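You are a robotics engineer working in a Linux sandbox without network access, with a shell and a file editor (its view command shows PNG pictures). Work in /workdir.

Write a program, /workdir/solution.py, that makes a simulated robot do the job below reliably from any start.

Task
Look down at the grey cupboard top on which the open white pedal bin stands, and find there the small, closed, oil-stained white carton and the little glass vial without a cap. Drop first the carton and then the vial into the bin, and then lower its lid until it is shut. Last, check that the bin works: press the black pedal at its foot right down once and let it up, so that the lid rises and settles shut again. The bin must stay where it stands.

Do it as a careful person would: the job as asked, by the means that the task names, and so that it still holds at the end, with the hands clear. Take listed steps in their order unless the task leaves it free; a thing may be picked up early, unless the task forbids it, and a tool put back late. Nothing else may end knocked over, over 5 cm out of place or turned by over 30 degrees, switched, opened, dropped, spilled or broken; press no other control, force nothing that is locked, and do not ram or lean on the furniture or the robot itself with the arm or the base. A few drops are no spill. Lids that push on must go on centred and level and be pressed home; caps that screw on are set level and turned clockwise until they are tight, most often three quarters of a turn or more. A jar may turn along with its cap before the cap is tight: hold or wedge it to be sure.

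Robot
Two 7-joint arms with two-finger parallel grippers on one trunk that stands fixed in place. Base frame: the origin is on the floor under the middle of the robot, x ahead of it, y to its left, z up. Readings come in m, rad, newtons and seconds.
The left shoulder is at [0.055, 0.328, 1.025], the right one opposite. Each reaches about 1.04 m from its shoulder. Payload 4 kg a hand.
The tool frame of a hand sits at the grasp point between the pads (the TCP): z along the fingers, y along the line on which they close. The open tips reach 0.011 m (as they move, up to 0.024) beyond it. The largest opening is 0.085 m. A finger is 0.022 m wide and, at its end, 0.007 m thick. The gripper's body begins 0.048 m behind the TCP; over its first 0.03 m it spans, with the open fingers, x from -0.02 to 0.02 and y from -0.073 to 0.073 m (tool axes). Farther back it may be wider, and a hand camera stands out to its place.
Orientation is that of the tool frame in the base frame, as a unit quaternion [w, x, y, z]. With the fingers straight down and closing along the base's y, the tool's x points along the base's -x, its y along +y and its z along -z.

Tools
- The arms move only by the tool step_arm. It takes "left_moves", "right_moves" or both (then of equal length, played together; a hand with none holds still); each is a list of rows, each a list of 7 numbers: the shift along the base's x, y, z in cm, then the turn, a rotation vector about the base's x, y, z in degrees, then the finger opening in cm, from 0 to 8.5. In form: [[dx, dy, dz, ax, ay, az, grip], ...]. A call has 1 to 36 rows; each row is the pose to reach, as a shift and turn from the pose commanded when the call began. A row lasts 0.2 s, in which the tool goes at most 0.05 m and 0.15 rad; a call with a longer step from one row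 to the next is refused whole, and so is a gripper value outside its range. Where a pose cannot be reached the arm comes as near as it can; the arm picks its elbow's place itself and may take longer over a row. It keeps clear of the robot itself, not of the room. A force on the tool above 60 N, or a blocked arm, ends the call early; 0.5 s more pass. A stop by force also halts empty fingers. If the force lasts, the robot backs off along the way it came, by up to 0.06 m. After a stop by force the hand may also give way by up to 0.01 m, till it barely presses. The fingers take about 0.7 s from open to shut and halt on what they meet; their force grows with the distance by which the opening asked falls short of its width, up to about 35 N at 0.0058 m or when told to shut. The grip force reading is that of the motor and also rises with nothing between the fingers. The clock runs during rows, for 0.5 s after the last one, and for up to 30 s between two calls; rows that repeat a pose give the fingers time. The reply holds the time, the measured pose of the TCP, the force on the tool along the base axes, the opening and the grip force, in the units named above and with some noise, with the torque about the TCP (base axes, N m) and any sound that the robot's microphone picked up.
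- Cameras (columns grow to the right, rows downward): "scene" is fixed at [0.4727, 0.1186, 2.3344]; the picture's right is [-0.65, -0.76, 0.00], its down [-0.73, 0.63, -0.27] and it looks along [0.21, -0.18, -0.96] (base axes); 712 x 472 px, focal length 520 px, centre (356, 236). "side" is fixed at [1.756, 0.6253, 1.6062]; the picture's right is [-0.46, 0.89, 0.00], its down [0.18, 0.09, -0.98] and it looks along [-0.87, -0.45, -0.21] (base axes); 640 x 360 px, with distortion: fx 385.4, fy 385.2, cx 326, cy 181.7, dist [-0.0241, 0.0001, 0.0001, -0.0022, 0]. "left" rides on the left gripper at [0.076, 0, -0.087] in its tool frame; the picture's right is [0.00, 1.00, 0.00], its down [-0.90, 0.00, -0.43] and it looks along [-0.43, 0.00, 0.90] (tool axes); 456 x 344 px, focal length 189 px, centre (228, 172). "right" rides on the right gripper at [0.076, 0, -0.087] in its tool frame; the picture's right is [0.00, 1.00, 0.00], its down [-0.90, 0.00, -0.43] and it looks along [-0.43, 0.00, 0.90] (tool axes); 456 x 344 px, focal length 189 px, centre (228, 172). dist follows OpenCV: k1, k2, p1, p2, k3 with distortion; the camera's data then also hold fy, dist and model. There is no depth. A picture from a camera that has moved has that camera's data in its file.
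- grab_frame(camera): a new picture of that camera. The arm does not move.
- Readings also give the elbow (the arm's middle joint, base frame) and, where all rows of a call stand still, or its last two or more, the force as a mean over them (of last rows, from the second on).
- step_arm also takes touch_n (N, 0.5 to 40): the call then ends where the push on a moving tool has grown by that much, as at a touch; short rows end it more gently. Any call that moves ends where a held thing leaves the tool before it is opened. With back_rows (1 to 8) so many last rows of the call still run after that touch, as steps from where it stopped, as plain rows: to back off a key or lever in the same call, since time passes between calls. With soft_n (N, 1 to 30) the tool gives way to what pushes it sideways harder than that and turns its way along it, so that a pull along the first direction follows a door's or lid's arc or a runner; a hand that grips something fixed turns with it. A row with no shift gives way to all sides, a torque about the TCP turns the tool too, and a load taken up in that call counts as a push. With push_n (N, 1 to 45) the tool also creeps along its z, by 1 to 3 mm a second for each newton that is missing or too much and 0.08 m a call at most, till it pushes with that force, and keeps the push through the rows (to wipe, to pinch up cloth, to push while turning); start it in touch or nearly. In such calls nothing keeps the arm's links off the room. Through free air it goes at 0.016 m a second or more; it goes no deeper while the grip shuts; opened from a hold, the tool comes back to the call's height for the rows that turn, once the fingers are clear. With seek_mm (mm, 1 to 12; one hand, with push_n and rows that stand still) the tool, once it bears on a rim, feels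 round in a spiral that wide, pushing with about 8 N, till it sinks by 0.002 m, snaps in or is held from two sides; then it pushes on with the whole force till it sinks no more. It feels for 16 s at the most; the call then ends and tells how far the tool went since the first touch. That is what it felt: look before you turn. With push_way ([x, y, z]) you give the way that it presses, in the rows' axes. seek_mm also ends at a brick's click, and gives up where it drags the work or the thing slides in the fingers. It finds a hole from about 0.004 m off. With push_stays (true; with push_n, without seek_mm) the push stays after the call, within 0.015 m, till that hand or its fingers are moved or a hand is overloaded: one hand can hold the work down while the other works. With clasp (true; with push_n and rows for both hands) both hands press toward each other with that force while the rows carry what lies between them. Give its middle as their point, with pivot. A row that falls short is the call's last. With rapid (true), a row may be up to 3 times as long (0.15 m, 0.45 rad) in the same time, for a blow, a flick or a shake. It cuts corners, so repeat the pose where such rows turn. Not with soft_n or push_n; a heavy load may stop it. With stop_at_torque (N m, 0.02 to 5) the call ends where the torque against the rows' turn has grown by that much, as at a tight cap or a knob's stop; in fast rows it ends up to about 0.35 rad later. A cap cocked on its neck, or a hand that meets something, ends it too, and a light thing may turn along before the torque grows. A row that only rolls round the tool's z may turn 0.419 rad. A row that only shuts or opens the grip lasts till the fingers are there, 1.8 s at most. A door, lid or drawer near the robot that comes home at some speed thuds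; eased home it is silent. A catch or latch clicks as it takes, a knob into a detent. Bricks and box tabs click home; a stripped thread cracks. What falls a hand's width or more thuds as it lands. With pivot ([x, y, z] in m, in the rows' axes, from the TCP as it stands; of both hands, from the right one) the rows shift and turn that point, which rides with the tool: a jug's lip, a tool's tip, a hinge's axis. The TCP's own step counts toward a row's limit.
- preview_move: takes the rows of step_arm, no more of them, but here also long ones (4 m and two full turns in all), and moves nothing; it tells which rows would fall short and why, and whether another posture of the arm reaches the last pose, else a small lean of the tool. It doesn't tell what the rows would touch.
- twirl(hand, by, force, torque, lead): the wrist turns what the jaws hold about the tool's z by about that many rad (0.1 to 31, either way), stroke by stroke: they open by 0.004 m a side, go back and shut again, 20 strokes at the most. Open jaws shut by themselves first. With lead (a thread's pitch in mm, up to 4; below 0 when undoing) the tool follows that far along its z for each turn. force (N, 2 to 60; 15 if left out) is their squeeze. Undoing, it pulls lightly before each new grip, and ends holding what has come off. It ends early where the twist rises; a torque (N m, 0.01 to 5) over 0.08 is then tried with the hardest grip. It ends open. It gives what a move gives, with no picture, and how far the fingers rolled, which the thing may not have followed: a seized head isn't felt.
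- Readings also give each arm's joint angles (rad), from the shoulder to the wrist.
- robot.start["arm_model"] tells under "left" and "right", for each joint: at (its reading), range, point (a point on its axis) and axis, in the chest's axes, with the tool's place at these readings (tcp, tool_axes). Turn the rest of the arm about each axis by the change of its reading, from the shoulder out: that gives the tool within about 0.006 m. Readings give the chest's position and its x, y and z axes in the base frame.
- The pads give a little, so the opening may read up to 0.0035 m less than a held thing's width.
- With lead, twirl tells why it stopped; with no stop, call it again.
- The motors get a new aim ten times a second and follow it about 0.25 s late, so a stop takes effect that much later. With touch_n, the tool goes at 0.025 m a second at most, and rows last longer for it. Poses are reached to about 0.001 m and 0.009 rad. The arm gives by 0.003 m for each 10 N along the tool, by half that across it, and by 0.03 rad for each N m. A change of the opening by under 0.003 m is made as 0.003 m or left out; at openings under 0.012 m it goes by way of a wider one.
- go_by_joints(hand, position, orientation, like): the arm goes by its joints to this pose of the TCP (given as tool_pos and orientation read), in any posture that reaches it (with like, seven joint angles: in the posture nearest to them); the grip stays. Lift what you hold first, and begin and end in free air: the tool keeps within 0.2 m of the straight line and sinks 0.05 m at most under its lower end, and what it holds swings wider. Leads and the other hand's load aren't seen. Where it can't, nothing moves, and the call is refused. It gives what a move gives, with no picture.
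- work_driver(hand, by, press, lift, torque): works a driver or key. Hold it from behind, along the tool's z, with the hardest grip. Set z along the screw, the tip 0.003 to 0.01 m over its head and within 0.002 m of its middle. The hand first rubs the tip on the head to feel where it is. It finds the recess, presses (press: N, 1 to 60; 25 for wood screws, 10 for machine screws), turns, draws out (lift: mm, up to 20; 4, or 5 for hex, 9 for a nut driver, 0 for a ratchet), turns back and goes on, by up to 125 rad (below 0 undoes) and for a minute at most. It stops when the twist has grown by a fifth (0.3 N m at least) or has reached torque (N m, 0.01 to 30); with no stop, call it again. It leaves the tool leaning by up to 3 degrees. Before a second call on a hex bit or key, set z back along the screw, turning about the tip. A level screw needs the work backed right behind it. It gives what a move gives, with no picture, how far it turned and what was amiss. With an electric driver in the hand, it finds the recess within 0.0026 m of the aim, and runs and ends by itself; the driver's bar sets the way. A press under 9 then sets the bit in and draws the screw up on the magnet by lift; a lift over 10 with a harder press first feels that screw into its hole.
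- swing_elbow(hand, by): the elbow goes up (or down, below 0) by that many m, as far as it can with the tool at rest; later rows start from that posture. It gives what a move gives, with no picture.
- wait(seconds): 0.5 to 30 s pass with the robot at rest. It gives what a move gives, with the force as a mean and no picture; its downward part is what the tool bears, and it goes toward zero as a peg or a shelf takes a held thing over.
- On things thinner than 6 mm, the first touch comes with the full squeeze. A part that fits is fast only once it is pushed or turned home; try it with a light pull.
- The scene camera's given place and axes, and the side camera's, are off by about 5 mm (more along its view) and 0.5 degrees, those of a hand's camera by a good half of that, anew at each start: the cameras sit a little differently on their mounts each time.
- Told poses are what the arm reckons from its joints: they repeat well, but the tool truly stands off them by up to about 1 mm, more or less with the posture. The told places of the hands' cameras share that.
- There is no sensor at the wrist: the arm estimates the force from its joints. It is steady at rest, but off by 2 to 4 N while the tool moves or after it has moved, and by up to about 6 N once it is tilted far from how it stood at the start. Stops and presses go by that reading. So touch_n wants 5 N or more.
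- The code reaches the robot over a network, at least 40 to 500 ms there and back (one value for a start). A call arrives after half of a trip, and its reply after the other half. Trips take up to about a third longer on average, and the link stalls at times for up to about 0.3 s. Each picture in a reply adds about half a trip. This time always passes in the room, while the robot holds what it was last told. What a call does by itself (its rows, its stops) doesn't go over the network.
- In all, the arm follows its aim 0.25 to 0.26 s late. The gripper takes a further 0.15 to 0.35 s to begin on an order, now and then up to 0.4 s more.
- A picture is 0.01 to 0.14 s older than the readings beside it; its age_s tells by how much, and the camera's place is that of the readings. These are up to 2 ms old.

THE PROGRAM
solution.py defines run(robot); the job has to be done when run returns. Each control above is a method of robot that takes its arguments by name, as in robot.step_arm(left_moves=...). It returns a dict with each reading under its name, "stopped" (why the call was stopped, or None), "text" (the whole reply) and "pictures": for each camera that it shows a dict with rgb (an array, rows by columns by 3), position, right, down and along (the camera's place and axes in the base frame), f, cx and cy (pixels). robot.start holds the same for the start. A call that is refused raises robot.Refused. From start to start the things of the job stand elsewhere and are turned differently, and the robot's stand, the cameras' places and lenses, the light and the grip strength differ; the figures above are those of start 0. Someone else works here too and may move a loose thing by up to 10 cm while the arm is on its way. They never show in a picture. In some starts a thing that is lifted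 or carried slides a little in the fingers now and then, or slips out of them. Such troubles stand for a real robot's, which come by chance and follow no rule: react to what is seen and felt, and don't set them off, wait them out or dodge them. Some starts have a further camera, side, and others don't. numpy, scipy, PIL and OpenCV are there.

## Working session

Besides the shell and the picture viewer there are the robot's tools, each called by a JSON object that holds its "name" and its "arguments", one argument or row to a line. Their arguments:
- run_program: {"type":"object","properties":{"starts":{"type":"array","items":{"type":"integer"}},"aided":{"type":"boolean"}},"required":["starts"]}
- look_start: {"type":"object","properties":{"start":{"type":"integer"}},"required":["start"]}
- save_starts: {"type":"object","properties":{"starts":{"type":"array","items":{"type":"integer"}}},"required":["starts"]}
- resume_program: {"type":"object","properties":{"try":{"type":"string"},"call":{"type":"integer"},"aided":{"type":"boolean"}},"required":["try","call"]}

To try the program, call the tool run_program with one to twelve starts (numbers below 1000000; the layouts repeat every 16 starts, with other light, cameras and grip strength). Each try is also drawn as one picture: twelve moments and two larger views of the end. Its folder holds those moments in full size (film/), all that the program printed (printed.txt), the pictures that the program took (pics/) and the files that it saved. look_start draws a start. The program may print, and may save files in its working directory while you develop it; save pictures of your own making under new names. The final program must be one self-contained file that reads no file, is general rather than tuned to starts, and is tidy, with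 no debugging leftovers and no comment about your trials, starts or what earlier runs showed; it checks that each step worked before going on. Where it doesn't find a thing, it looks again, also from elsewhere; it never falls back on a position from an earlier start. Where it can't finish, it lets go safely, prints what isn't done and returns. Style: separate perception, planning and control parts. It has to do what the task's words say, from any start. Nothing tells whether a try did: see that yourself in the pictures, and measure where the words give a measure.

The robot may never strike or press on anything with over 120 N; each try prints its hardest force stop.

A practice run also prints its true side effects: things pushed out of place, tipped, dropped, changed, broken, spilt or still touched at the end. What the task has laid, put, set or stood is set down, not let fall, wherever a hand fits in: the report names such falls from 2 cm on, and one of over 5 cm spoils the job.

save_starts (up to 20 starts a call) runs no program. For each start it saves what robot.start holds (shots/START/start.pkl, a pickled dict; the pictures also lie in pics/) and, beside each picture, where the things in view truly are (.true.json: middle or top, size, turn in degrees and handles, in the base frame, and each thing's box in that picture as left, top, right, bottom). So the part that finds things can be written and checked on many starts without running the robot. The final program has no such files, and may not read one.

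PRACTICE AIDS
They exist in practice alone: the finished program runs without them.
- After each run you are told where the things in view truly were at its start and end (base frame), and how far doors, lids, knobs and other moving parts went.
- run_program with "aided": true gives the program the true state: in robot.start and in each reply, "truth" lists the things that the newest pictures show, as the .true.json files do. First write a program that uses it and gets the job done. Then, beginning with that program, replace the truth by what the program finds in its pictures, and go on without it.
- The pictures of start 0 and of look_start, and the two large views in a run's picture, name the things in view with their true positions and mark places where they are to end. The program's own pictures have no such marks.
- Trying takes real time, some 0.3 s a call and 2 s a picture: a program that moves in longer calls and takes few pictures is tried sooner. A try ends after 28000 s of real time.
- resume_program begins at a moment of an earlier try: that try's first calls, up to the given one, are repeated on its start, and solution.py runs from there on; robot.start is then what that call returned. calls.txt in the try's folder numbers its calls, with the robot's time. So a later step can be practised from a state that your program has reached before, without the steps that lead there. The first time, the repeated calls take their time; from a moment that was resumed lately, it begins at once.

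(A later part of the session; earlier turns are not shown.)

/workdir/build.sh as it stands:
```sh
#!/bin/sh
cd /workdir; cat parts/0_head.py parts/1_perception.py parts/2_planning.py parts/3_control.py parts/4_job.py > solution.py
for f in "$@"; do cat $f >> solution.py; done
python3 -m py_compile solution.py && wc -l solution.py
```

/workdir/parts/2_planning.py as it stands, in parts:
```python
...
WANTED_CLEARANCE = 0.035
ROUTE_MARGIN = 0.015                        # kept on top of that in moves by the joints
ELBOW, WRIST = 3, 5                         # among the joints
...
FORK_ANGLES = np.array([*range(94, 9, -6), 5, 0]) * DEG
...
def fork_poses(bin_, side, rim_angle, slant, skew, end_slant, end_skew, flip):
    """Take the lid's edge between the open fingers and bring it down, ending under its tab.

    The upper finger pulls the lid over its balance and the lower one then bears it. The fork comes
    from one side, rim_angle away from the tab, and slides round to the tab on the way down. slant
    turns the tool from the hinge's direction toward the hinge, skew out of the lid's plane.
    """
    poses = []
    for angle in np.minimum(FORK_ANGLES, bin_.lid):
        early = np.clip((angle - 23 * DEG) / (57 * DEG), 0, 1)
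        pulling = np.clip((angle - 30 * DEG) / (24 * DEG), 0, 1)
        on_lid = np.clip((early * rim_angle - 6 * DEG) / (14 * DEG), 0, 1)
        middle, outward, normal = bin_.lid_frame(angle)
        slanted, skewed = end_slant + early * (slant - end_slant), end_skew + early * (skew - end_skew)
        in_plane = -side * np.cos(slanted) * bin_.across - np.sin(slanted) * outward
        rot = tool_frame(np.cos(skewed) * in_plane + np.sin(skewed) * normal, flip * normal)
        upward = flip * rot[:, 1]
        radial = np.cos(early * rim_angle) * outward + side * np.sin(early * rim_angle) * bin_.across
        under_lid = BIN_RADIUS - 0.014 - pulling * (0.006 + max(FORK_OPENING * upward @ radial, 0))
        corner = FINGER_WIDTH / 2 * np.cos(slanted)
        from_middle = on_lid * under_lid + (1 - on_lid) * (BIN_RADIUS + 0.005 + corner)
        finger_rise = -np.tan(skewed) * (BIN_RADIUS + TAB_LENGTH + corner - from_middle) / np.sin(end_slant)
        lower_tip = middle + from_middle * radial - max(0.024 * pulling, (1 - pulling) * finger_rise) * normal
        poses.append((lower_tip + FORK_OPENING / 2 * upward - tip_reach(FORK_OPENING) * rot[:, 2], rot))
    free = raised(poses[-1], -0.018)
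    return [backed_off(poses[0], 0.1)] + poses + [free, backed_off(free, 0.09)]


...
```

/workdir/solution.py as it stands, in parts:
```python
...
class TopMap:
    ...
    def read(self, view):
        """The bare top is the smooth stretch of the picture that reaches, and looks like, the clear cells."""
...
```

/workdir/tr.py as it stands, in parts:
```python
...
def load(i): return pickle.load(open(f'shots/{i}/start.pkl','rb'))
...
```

```bash
cd /workdir; python3 - <<'E'
p='parts/2_planning.py'; s=open(p).read()
s=s.replace("ROUTE_MARGIN = 0.015                        # kept on top of that in moves by the joints","ROUTE_MARGIN = 0.015                        # the least clearance in moves by the joints, which are less exact")
old=s[s.index('    The upper finger pulls the lid over its balance'):s.index('    poses = []\n    for angle in np.minimum(FORK_ANGLES')]
new='''    The upper finger pulls the lid over its balance and the lower one then bears it. The fork comes from one
    side, rim_angle away from the tab, and slides round to the tab on the way down. slant turns the tool from the
    hinge's direction toward the hinge, skew out of the lid's plane; they pass into end_slant and end_skew.
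    """
'''
s=s.replace(old,new); open(p,'w').write(s)
E
./build.sh; awk 'length>120' solution.py; python3 -m pyflakes solution.py 2>&1 | head; python3 - <<'E'
import ast,re
src=open('/workdir/solution.py').read(); t=ast.parse(src)
names=[]
for n in ast.walk(t):
    if isinstance(n,(ast.FunctionDef,ast.ClassDef)): names.append(n.name)
    if isinstance(n,ast.alias): names.append(n.asname or n.name)
for n in t.body:
    if isinstance(n,ast.Assign):
        for x in ast.walk(n.targets[0]):
            if isinstance(x,ast.Name): names.append(x.id)
print([n for n in set(names) if len(re.findall(r'\b'+n+r'\b',src))<2])
print([l for l in src.splitlines() if re.search(r'(?i)\b(trial|layout|start \d|debug|todo|print\(|open\(|pickle|truth)',l)])
E
cp solution.py sol_clean_v3.py
```

```text
1625 solution.py
python3.13: No module named pyflakes
['run']
['        print("The job is done.")', '        print(f"Stopped, as {trouble}. Not done: {\', \'.join(steps)}.")']
```

{"name": "run_program", "arguments": {
  "starts": [301,305,306,315,304,307,308,309,310,311,312,313]
}}

```text
start 301: the program ran to its end; ended at 354 s after 132 calls; force stops 0; side effects: none; picture: runs/044_start301/film.png
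truly, at the start (base frame, m): oil-stained carton middle [0.661, 0.691, 0.88], turned -97.0 degrees; capless vial middle [0.674, -0.048, 0.877], turned -162.0 degrees; pedal bin lid middle [0.815, 0.175, 1.334], turned to 94.0 degrees (shut 0.0, open 94.0); pedal middle [0.604, 0.386, 0.899], turned to -0.0 degrees (shut 0.0, open 6.0); spray bottle trigger middle [0.52, -0.628, 1.045], turned to -0.0 degrees (shut 0.0, open 20.0); sponge middle [0.52, -0.518, 0.836]; spray bottle middle [0.52, -0.665, 0.955], turned -90.0 degrees
truly, at the end (base frame, m): pedal bin lid middle [0.709, 0.281, 1.223], turned to -0.0 degrees (shut 0.0, open 94.0); pedal middle [0.604, 0.386, 0.899], turned to -0.0 degrees (shut 0.0, open 6.0); spray bottle trigger middle [0.52, -0.628, 1.045], turned to -0.0 degrees (shut 0.0, open 20.0)
truly, parts that move: pedal bin lid turns from 0 (shut) to 94 (open) degrees: 94 at the start, -0 to 94 on the way, -0 at the end; pedal turns from 0 (shut) to 6 (open) degrees: -0 at the start, -0 to 6.5 on the way, -0 at the end; spray bottle trigger turns from 0 (shut) to 20 (open) degrees: -0 at the start, -0 to -0 on the way, -0 at the end; carton lid turns from 0 (shut) to 165 (open) degrees: -0 at the start, -0 to -0 on the way, -0 at the end; sample box lid turns from 0 (shut) to 115 (open) degrees: -0 at the start, -0 to -0 on the way, -0 at the end
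The job is done.

start 305: the program ran to its end; ended at 382 s after 155 calls; force stops 0; side effects: none; picture: runs/044_start305/film.png
truly, at the start (base frame, m): oil-stained carton middle [0.606, -0.112, 0.88], turned 74.0 degrees; capless vial middle [0.619, -0.713, 0.877], turned -113.0 degrees; pedal bin lid middle [0.785, -0.465, 1.334], turned to 94.0 degrees (shut 0.0, open 94.0); pedal middle [0.574, -0.254, 0.899], turned to -0.0 degrees (shut 0.0, open 6.0); pedal bin middle [0.68, -0.36, 1.032], turned -135.0 degrees; carton lid middle [0.606, -0.112, 0.902], turned to -0.0 degrees (shut 0.0, open 165.0)
truly, at the end (base frame, m): oil-stained carton middle [0.697, -0.357, 0.903], turned -90.0 degrees; pedal bin lid middle [0.679, -0.359, 1.223], turned to -0.0 degrees (shut 0.0, open 94.0); pedal middle [0.574, -0.254, 0.899], turned to -0.0 degrees (shut 0.0, open 6.0)
truly, parts that move: pedal bin lid turns from 0 (shut) to 94 (open) degrees: 94 at the start, -0 to 94 on the way, -0 at the end; pedal turns from 0 (shut) to 6 (open) degrees: -0 at the start, -0 to 6.5 on the way, -0 at the end; carton lid turns from 0 (shut) to 165 (open) degrees: -0 at the start, -0 to 1.2 on the way, -0 at the end; sample box lid turns from 0 (shut) to 115 (open) degrees: -0 at the start, -0 to -0 on the way, -0 at the end
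The job is done.

start 306: the program ran to its end; ended at 331 s after 130 calls; force stops 0; side effects: none; picture: runs/044_start306/film.png
truly, at the start (base frame, m): oil-stained carton middle [0.585, 0.474, 0.88], turned 59.0 degrees; capless vial middle [0.595, -0.211, 0.877], turned -83.0 degrees; pedal bin lid middle [0.74, -0.025, 1.334], turned to 94.0 degrees (shut 0.0, open 94.0); pedal middle [0.529, 0.186, 0.899], turned to -0.0 degrees (shut 0.0, open 6.0); carton lid middle [0.585, 0.474, 0.902], turned to -0.0 degrees (shut 0.0, open 165.0); pedal bin middle [0.635, 0.08, 1.032], turned -135.0 degrees
truly, at the end (base frame, m): bin top [0.635, 0.08, 0.884], turned -135.0 degrees; capless vial middle [0.677, 0.086, 0.934], turned -101.0 degrees; pedal bin lid middle [0.634, 0.081, 1.223], turned to -0.0 degrees (shut 0.0, open 94.0); pedal middle [0.529, 0.186, 0.899], turned to -0.0 degrees (shut 0.0, open 6.0); spray bottle trigger middle [0.52, -0.828, 1.045], turned to -0.0 degrees (shut 0.0, open 20.0)
truly, parts that move: pedal bin lid turns from 0 (shut) to 94 (open) degrees: 94 at the start, -0 to 94 on the way, -0 at the end; pedal turns from 0 (shut) to 6 (open) degrees: -0 at the start, -0 to 6.5 on the way, -0 at the end; carton lid turns from 0 (shut) to 165 (open) degrees: -0 at the start, -0 to -0 on the way, -0 at the end; spray bottle trigger turns from 0 (shut) to 20 (open) degrees: -0 at the start, -0 to -0 on the way, -0 at the end; front dust flap turns from 0 (shut) to 150 (open) degrees: -0 at the start, -0 to -0 on the way, -0 at the end; sample box lid turns from 0 (shut) to 115 (open) degrees: -0 at the start, -0 to -0 on the way, -0 at the end
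The job is done.

start 315: the program ran to its end; ended at 447 s after 170 calls; force stops 0; side effects: none; picture: runs/044_start315/film.png
truly, at the start (base frame, m): oil-stained carton middle [0.877, -0.13, 0.88], turned 27.0 degrees; capless vial middle [0.506, -0.472, 0.877], turned 175.0 degrees; pedal bin lid middle [0.703, -0.526, 1.334], turned to 94.0 degrees (shut 0.0, open 94.0); pedal middle [0.703, -0.228, 0.899], turned to -0.0 degrees (shut 0.0, open 6.0); pedal bin middle [0.703, -0.378, 1.032], turned 180.0 degrees
truly, at the end (base frame, m): oil-stained carton middle [0.724, -0.337, 0.904], turned 112.0 degrees; pedal bin lid middle [0.703, -0.377, 1.223], turned to -0.0 degrees (shut 0.0, open 94.0); pedal middle [0.703, -0.228, 0.899], turned to -0.0 degrees (shut 0.0, open 6.0)
truly, parts that move: pedal bin lid turns from 0 (shut) to 94 (open) degrees: 94 at the start, -0 to 94 on the way, -0 at the end; pedal turns from 0 (shut) to 6 (open) degrees: -0 at the start, -0 to 6.5 on the way, -0 at the end; carton lid turns from 0 (shut) to 165 (open) degrees: -0 at the start, -0 to 0.2 on the way, -0 at the end; left supply cupboard door turns from 0 (shut) to 105 (open) degrees: 0 at the start, 0 to 0 on the way, 0 at the end
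The job is done.

start 304: the program ran to its end; ended at 367 s after 145 calls; force stops 0; side effects: none; picture: runs/044_start304/film.png
truly, at the start (base frame, m): oil-stained carton middle [0.62, 0.297, 0.88], turned 140.0 degrees; bin top [0.692, -0.02, 0.884], turned -135.0 degrees; capless vial middle [0.65, -0.382, 0.877], turned 141.0 degrees; pedal bin lid middle [0.797, -0.125, 1.334], turned to 94.0 degrees (shut 0.0, open 94.0); pedal middle [0.586, 0.086, 0.899], turned to -0.0 degrees (shut 0.0, open 6.0); carton lid middle [0.62, 0.297, 0.902], turned to -0.0 degrees (shut 0.0, open 165.0)
truly, at the end (base frame, m): oil-stained carton middle [0.701, -0.08, 0.904], turned 72.0 degrees; bin top [0.692, -0.02, 0.884], turned -135.0 degrees; pedal bin lid middle [0.691, -0.019, 1.223], turned to -0.0 degrees (shut 0.0, open 94.0); pedal middle [0.586, 0.086, 0.899], turned to -0.0 degrees (shut 0.0, open 6.0)
truly, parts that move: pedal bin lid turns from 0 (shut) to 94 (open) degrees: 94 at the start, -0 to 94 on the way, -0 at the end; pedal turns from 0 (shut) to 6 (open) degrees: -0 at the start, -0 to 6.5 on the way, -0 at the end; carton lid turns from 0 (shut) to 165 (open) degrees: -0 at the start, -0 to 7.7 on the way, -0 at the end; sample box lid turns from 0 (shut) to 115 (open) degrees: -0 at the start, -0 to -0 on the way, -0 at the end
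The job is done.

start 307: the program ran to its end; ended at 333 s after 124 calls; force stops 0; side effects: none; picture: runs/044_start307/film.png
truly, at the start (base frame, m): oil-stained carton middle [0.609, 0.379, 0.88], turned 143.0 degrees; bin top [0.68, -0.076, 0.884], turned -135.0 degrees; capless vial middle [0.664, -0.311, 0.877], turned -65.0 degrees; pedal bin lid middle [0.785, -0.181, 1.334], turned to 94.0 degrees (shut 0.0, open 94.0); pedal middle [0.574, 0.03, 0.899], turned to -0.0 degrees (shut 0.0, open 6.0); carton lid middle [0.609, 0.379, 0.902], turned to -0.0 degrees (shut 0.0, open 165.0); pedal bin middle [0.68, -0.076, 1.032], turned -135.0 degrees
truly, at the end (base frame, m): oil-stained carton middle [0.693, -0.122, 0.904], turned 32.0 degrees; bin top [0.68, -0.076, 0.884], turned -135.0 degrees; pedal bin lid middle [0.68, -0.075, 1.223], turned to -0.0 degrees (shut 0.0, open 94.0); pedal middle [0.574, 0.03, 0.899], turned to -0.0 degrees (shut 0.0, open 6.0)
truly, parts that move: pedal bin lid turns from 0 (shut) to 94 (open) degrees: 94 at the start, -0 to 94 on the way, -0 at the end; pedal turns from 0 (shut) to 6 (open) degrees: -0 at the start, -0 to 6.5 on the way, -0 at the end; carton lid turns from 0 (shut) to 165 (open) degrees: -0 at the start, -0 to -0 on the way, -0 at the end; sample box lid turns from 0 (shut) to 115 (open) degrees: -0 at the start, -0 to -0 on the way, -0 at the end
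The job is done.

start 308: the program ran to its end; ended at 316 s after 122 calls; force stops 0; side effects: none; picture: runs/044_start308/film.png
truly, at the start (base frame, m): oil-stained carton middle [0.626, 0.443, 0.88], turned 84.0 degrees; capless vial middle [0.643, -0.25, 0.877], turned 169.0 degrees; pedal bin lid middle [0.785, -0.119, 1.334], turned to 94.0 degrees (shut 0.0, open 94.0); pedal middle [0.574, 0.092, 0.899], turned to -0.0 degrees (shut 0.0, open 6.0); carton lid middle [0.626, 0.443, 0.902], turned to -0.0 degrees (shut 0.0, open 165.0)
truly, at the end (base frame, m): oil-stained carton middle [0.732, -0.032, 0.904], turned 74.0 degrees; bin top [0.68, -0.014, 0.884], turned -135.0 degrees; pedal bin lid middle [0.68, -0.013, 1.223], turned to -0.0 degrees (shut 0.0, open 94.0); pedal middle [0.574, 0.092, 0.899], turned to -0.0 degrees (shut 0.0, open 6.0); spray bottle trigger middle [0.42, -0.828, 1.045], turned to -0.0 degrees (shut 0.0, open 20.0)
truly, parts that move: pedal bin lid turns from 0 (shut) to 94 (open) degrees: 94 at the start, -0 to 94 on the way, -0 at the end; pedal turns from 0 (shut) to 6 (open) degrees: -0 at the start, -0 to 6.5 on the way, -0 at the end; carton lid turns from 0 (shut) to 165 (open) degrees: -0 at the start, -0 to -0 on the way, -0 at the end; spray bottle trigger turns from 0 (shut) to 20 (open) degrees: -0 at the start, -0 to -0 on the way, -0 at the end; sample box lid turns from 0 (shut) to 115 (open) degrees: -0 at the start, -0 to -0 on the way, -0 at the end
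The job is done.

start 309: the program ran to its end; ended at 314 s after 127 calls; force stops 0; side effects: none; picture: runs/044_start309/film.png
truly, at the start (base frame, m): oil-stained carton middle [0.557, 0.076, 0.88], turned 53.0 degrees; capless vial middle [0.636, -0.513, 0.877], turned -129.0 degrees; pedal bin lid middle [0.812, -0.253, 1.334], turned to 94.0 degrees (shut 0.0, open 94.0); pedal middle [0.52, -0.191, 0.899], turned to -0.0 degrees (shut 0.0, open 6.0); pedal bin middle [0.667, -0.222, 1.032], turned -102.0 degrees; carton lid middle [0.557, 0.076, 0.902], turned to -0.0 degrees (shut 0.0, open 165.0)
truly, at the end (base frame, m): oil-stained carton middle [0.673, -0.201, 0.904], turned 134.0 degrees; pedal bin lid middle [0.666, -0.222, 1.223], turned to -0.0 degrees (shut 0.0, open 94.0); pedal middle [0.52, -0.191, 0.899], turned to -0.0 degrees (shut 0.0, open 6.0)
truly, parts that move: pedal bin lid turns from 0 (shut) to 94 (open) degrees: 94 at the start, -0 to 94 on the way, -0 at the end; pedal turns from 0 (shut) to 6 (open) degrees: -0 at the start, -0 to 6.5 on the way, -0 at the end; carton lid turns from 0 (shut) to 165 (open) degrees: -0 at the start, -0 to 1.1 on the way, -0 at the end; sample box lid turns from 0 (shut) to 115 (open) degrees: -0 at the start, -0 to -0 on the way, -0 at the end
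The job is done.

start 310: the program ran to its end; ended at 360 s after 131 calls; force stops 0; side effects: none; picture: runs/044_start310/film.png
truly, at the start (base frame, m): oil-stained carton middle [0.615, 0.203, 0.88], turned -148.0 degrees; bin top [0.68, -0.096, 0.884], turned -135.0 degrees; capless vial middle [0.595, -0.368, 0.877], turned 170.0 degrees; pedal bin lid middle [0.785, -0.201, 1.334], turned to 94.0 degrees (shut 0.0, open 94.0); pedal middle [0.574, 0.01, 0.899], turned to -0.0 degrees (shut 0.0, open 6.0); carton lid middle [0.615, 0.203, 0.902], turned to -0.0 degrees (shut 0.0, open 165.0); pedal bin middle [0.68, -0.096, 1.032], turned -135.0 degrees
truly, at the end (base frame, m): capless vial middle [0.656, -0.08, 0.891], turned -51.0 degrees; pedal bin lid middle [0.68, -0.095, 1.223], turned to -0.0 degrees (shut 0.0, open 94.0); pedal middle [0.574, 0.01, 0.899], turned to -0.0 degrees (shut 0.0, open 6.0); spray bottle trigger middle [0.42, -0.878, 1.045], turned to -0.0 degrees (shut 0.0, open 20.0)
truly, parts that move: pedal bin lid turns from 0 (shut) to 94 (open) degrees: 94 at the start, -0 to 94 on the way, -0 at the end; pedal turns from 0 (shut) to 6 (open) degrees: -0 at the start, -0 to 6.5 on the way, -0 at the end; carton lid turns from 0 (shut) to 165 (open) degrees: -0 at the start, -0 to 0.3 on the way, -0 at the end; spray bottle trigger turns from 0 (shut) to 20 (open) degrees: -0 at the start, -0 to -0 on the way, -0 at the end; rear dust flap turns from 0 (shut) to 150 (open) degrees: -0 at the start, -0 to -0 on the way, 0 at the end; sample box lid turns from 0 (shut) to 115 (open) degrees: -0 at the start, -0 to -0 on the way, -0 at the end
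The job is done.

start 311: the program ran to its end; ended at 377 s after 154 calls; force stops 0; side effects: none; picture: runs/044_start311/film.png
truly, at the start (base frame, m): oil-stained carton middle [0.628, 0.34, 0.88], turned -120.0 degrees; capless vial middle [0.636, -0.135, 0.877], turned 71.0 degrees; pedal bin lid middle [0.759, -0.025, 1.334], turned to 94.0 degrees (shut 0.0, open 94.0); pedal middle [0.548, 0.186, 0.899], turned to -0.0 degrees (shut 0.0, open 6.0); carton lid middle [0.628, 0.34, 0.902], turned to -0.0 degrees (shut 0.0, open 165.0); pedal bin middle [0.654, 0.08, 1.032], turned -135.0 degrees
truly, at the end (base frame, m): bin top [0.654, 0.08, 0.884], turned -135.0 degrees; capless vial middle [0.723, 0.145, 0.891], turned -66.0 degrees; pedal bin lid middle [0.653, 0.081, 1.223], turned to -0.0 degrees (shut 0.0, open 94.0); pedal middle [0.548, 0.186, 0.899], turned to -0.0 degrees (shut 0.0, open 6.0); spray bottle trigger middle [0.52, -0.828, 1.045], turned to -0.0 degrees (shut 0.0, open 20.0)
truly, parts that move: pedal bin lid turns from 0 (shut) to 94 (open) degrees: 94 at the start, -0 to 94 on the way, -0 at the end; pedal turns from 0 (shut) to 6 (open) degrees: -0 at the start, -0 to 6.5 on the way, -0 at the end; carton lid turns from 0 (shut) to 165 (open) degrees: -0 at the start, -0 to -0 on the way, -0 at the end; spray bottle trigger turns from 0 (shut) to 20 (open) degrees: -0 at the start, -0 to -0 on the way, -0 at the end; sample box lid turns from 0 (shut) to 115 (open) degrees: -0 at the start, -0 to -0 on the way, -0 at the end
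The job is done.

start 312: the program ran to its end; ended at 339 s after 124 calls; force stops 0; side effects: none; picture: runs/044_start312/film.png
truly, at the start (base frame, m): oil-stained carton middle [0.613, 0.313, 0.88], turned 113.0 degrees; bin top [0.679, -0.07, 0.884], turned -135.0 degrees; capless vial middle [0.632, -0.391, 0.877], turned -175.0 degrees; pedal bin lid middle [0.784, -0.175, 1.334], turned to 94.0 degrees (shut 0.0, open 94.0); pedal middle [0.573, 0.036, 0.899], turned to -0.0 degrees (shut 0.0, open 6.0); carton lid middle [0.613, 0.313, 0.902], turned to -0.0 degrees (shut 0.0, open 165.0); pedal bin middle [0.679, -0.07, 1.032], turned -135.0 degrees
truly, at the end (base frame, m): oil-stained carton middle [0.72, -0.099, 0.904], turned 60.0 degrees; bin top [0.679, -0.07, 0.884], turned -135.0 degrees; pedal bin lid middle [0.679, -0.069, 1.223], turned to -0.0 degrees (shut 0.0, open 94.0); pedal middle [0.573, 0.036, 0.899], turned to -0.0 degrees (shut 0.0, open 6.0)
truly, parts that move: pedal bin lid turns from 0 (shut) to 94 (open) degrees: 94 at the start, -0 to 94 on the way, -0 at the end; pedal turns from 0 (shut) to 6 (open) degrees: -0 at the start, -0 to 6.5 on the way, -0 at the end; carton lid turns from 0 (shut) to 165 (open) degrees: -0 at the start, -0 to -0 on the way, -0 at the end; sample box lid turns from 0 (shut) to 115 (open) degrees: -0 at the start, -0 to -0 on the way, -0 at the end
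The job is done.

start 313: the program ran to its end; ended at 308 s after 120 calls; force stops 0; side effects: none; picture: runs/044_start313/film.png
truly, at the start (base frame, m): oil-stained carton middle [0.579, 0.329, 0.88], turned -20.0 degrees; bin top [0.663, -0.02, 0.884], turned -135.0 degrees; capless vial middle [0.62, -0.394, 0.877], turned 41.0 degrees; pedal bin lid middle [0.768, -0.125, 1.334], turned to 94.0 degrees (shut 0.0, open 94.0); pedal middle [0.557, 0.086, 0.899], turned to -0.0 degrees (shut 0.0, open 6.0); carton lid middle [0.579, 0.329, 0.902], turned to -0.0 degrees (shut 0.0, open 165.0)
truly, at the end (base frame, m): oil-stained carton middle [0.66, -0.068, 0.903], turned -130.0 degrees; bin top [0.663, -0.02, 0.884], turned -135.0 degrees; pedal bin lid middle [0.663, -0.019, 1.223], turned to -0.0 degrees (shut 0.0, open 94.0); pedal middle [0.557, 0.086, 0.899], turned to -0.0 degrees (shut 0.0, open 6.0)
truly, parts that move: pedal bin lid turns from 0 (shut) to 94 (open) degrees: 94 at the start, -0 to 94 on the way, -0 at the end; pedal turns from 0 (shut) to 6 (open) degrees: -0 at the start, -0 to 6.5 on the way, -0 at the end; carton lid turns from 0 (shut) to 165 (open) degrees: -0 at the start, -0 to 2 on the way, 0.4 at the end; sample box lid turns from 0 (shut) to 115 (open) degrees: -0 at the start, -0 to -0 on the way, -0 at the end
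The job is done.
```

```bash
cd /workdir; cat > chk.py <<'E'
import sys,glob,json,os,numpy as np,cv2
runs=sorted(sum([glob.glob('runs/'+a) for a in sys.argv[1:]],[]))
tiles=[]
for r in runs:
    P=sorted(glob.glob(r+'/pics/*.png'))
    hand=[p for p in P if p.endswith(('left.png','right.png'))]
    a=cv2.imread(hand[-1]); j=json.load(open(hand[-1][:-4]+'.json'))
    eye=np.array(j['position']); ax=np.array([j['right'],j['down'],j['along']]); d=ax@np.array([0,0,-1.]); u=(int(228+189*d[0]/d[2]),int(172+189*d[1]/d[2]))
    g=cv2.GaussianBlur(a.mean(2),(0,0),30)[:200]; cy,cx=np.unravel_index(g[60:,100:356].argmin(),(140,256)); cx+=100; cy+=60
    s=210/130; a=cv2.warpAffine(a,np.array([[s,0,105-s*cx],[0,s,105-s*cy]]),(210,210),flags=cv2.INTER_CUBIC)
    a=(255*(a/255.)**0.55).astype(np.uint8)
    sc=[p for p in P if p.endswith('scene.png')][-1]; j=json.load(open(sc[:-4]+'.json')); eye=np.array(j['position']); ax=np.array([j['right'],j['down'],j['along']])
    X,Y=np.meshgrid(np.linspace(0.8,-0.85,300),np.linspace(1.35,0.2,210)); W=(np.stack([Y,X,0*X+0.86],-1)-eye)@ax.T
    m=(np.array([j['cx'],j['cy']])+j['f']*W[...,:2]/W[...,2:]).astype(np.float32)
    b=cv2.remap(cv2.imread(sc),m,None,cv2.INTER_LINEAR)
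    t=np.hstack([a,b]); cv2.putText(t,r.split('start')[1],(3,14),0,0.5,(0,255,255),1); tiles.append(t)
while len(tiles)%3: tiles.append(0*tiles[0])
cv2.imwrite('v/a.png',np.vstack([np.hstack(tiles[i:i+3]) for i in range(0,len(tiles),3)]))
E
python3 chk.py '044*'
```

```text
(no output)
```

View /workdir/v/a.png

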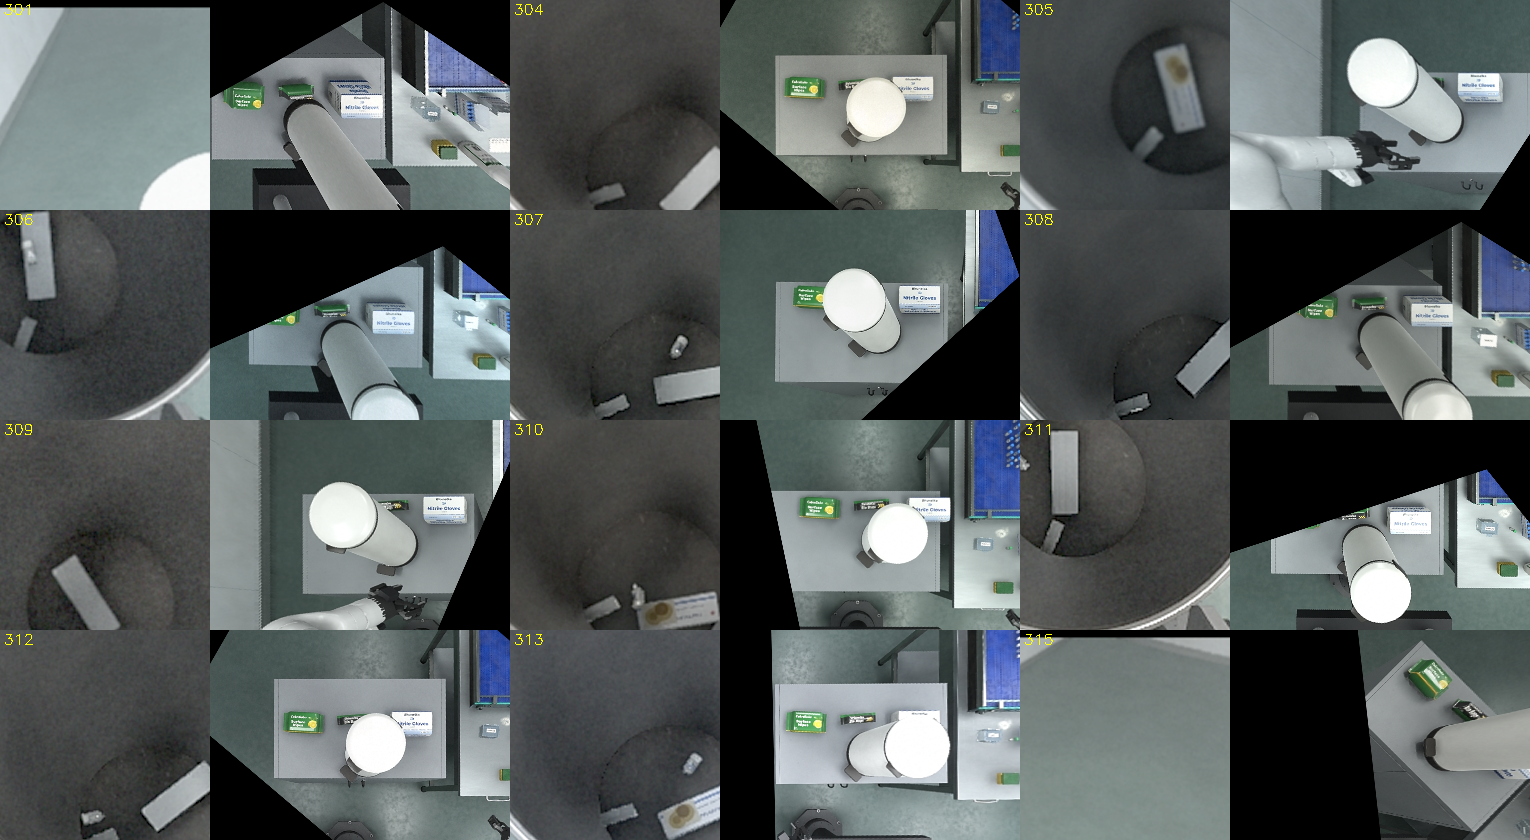

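```bash
cd /workdir; cat > chk.py <<'E'
import sys,glob,json,os,pickle,numpy as np,cv2
L=pickle.load(open('L.pkl','rb'))
runs=sorted(sum([glob.glob('runs/'+a) for a in sys.argv[1:]],[]))
tiles=[]
for r in runs:
    foot=L[int(r.split('start')[1])%16][0]
    P=[p for p in sorted(glob.glob(r+'/pics/*.png')) if p.endswith(('left.png','right.png'))]
    t=np.zeros((230,230,3),np.uint8); n=0
    for p in P:
        j=json.load(open(p[:-4]+'.json')); eye=np.array(j['position']); ax=np.array([j['right'],j['down'],j['along']])
        if np.linalg.norm((eye-foot)[:2])<0.14 and eye[2]>1.3:
            X,Y=np.meshgrid(*[np.linspace(0.135,-0.135,230)]*2); W=(foot+np.stack([Y,X,0*X+0.04],-1)-eye)@ax.T
            m=(np.array([j['cx'],j['cy']])+j['f']*W[...,:2]/W[...,2:]).astype(np.float32)
            a=cv2.remap(cv2.imread(p),m,None,cv2.INTER_CUBIC); t=(255*np.clip(a/np.percentile(a,99.5),0,1)**0.8).astype(np.uint8); n+=1
    cv2.putText(t,r.split('start')[1]+' (%d)'%n,(3,14),0,0.5,(0,255,255),1); tiles.append(t)
while len(tiles)%6: tiles.append(0*tiles[0])
cv2.imwrite('v/a.png',np.vstack([np.hstack(tiles[i:i+6]) for i in range(0,len(tiles),6)]))
E
python3 chk.py '044*'
```

```text
(no output)
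```

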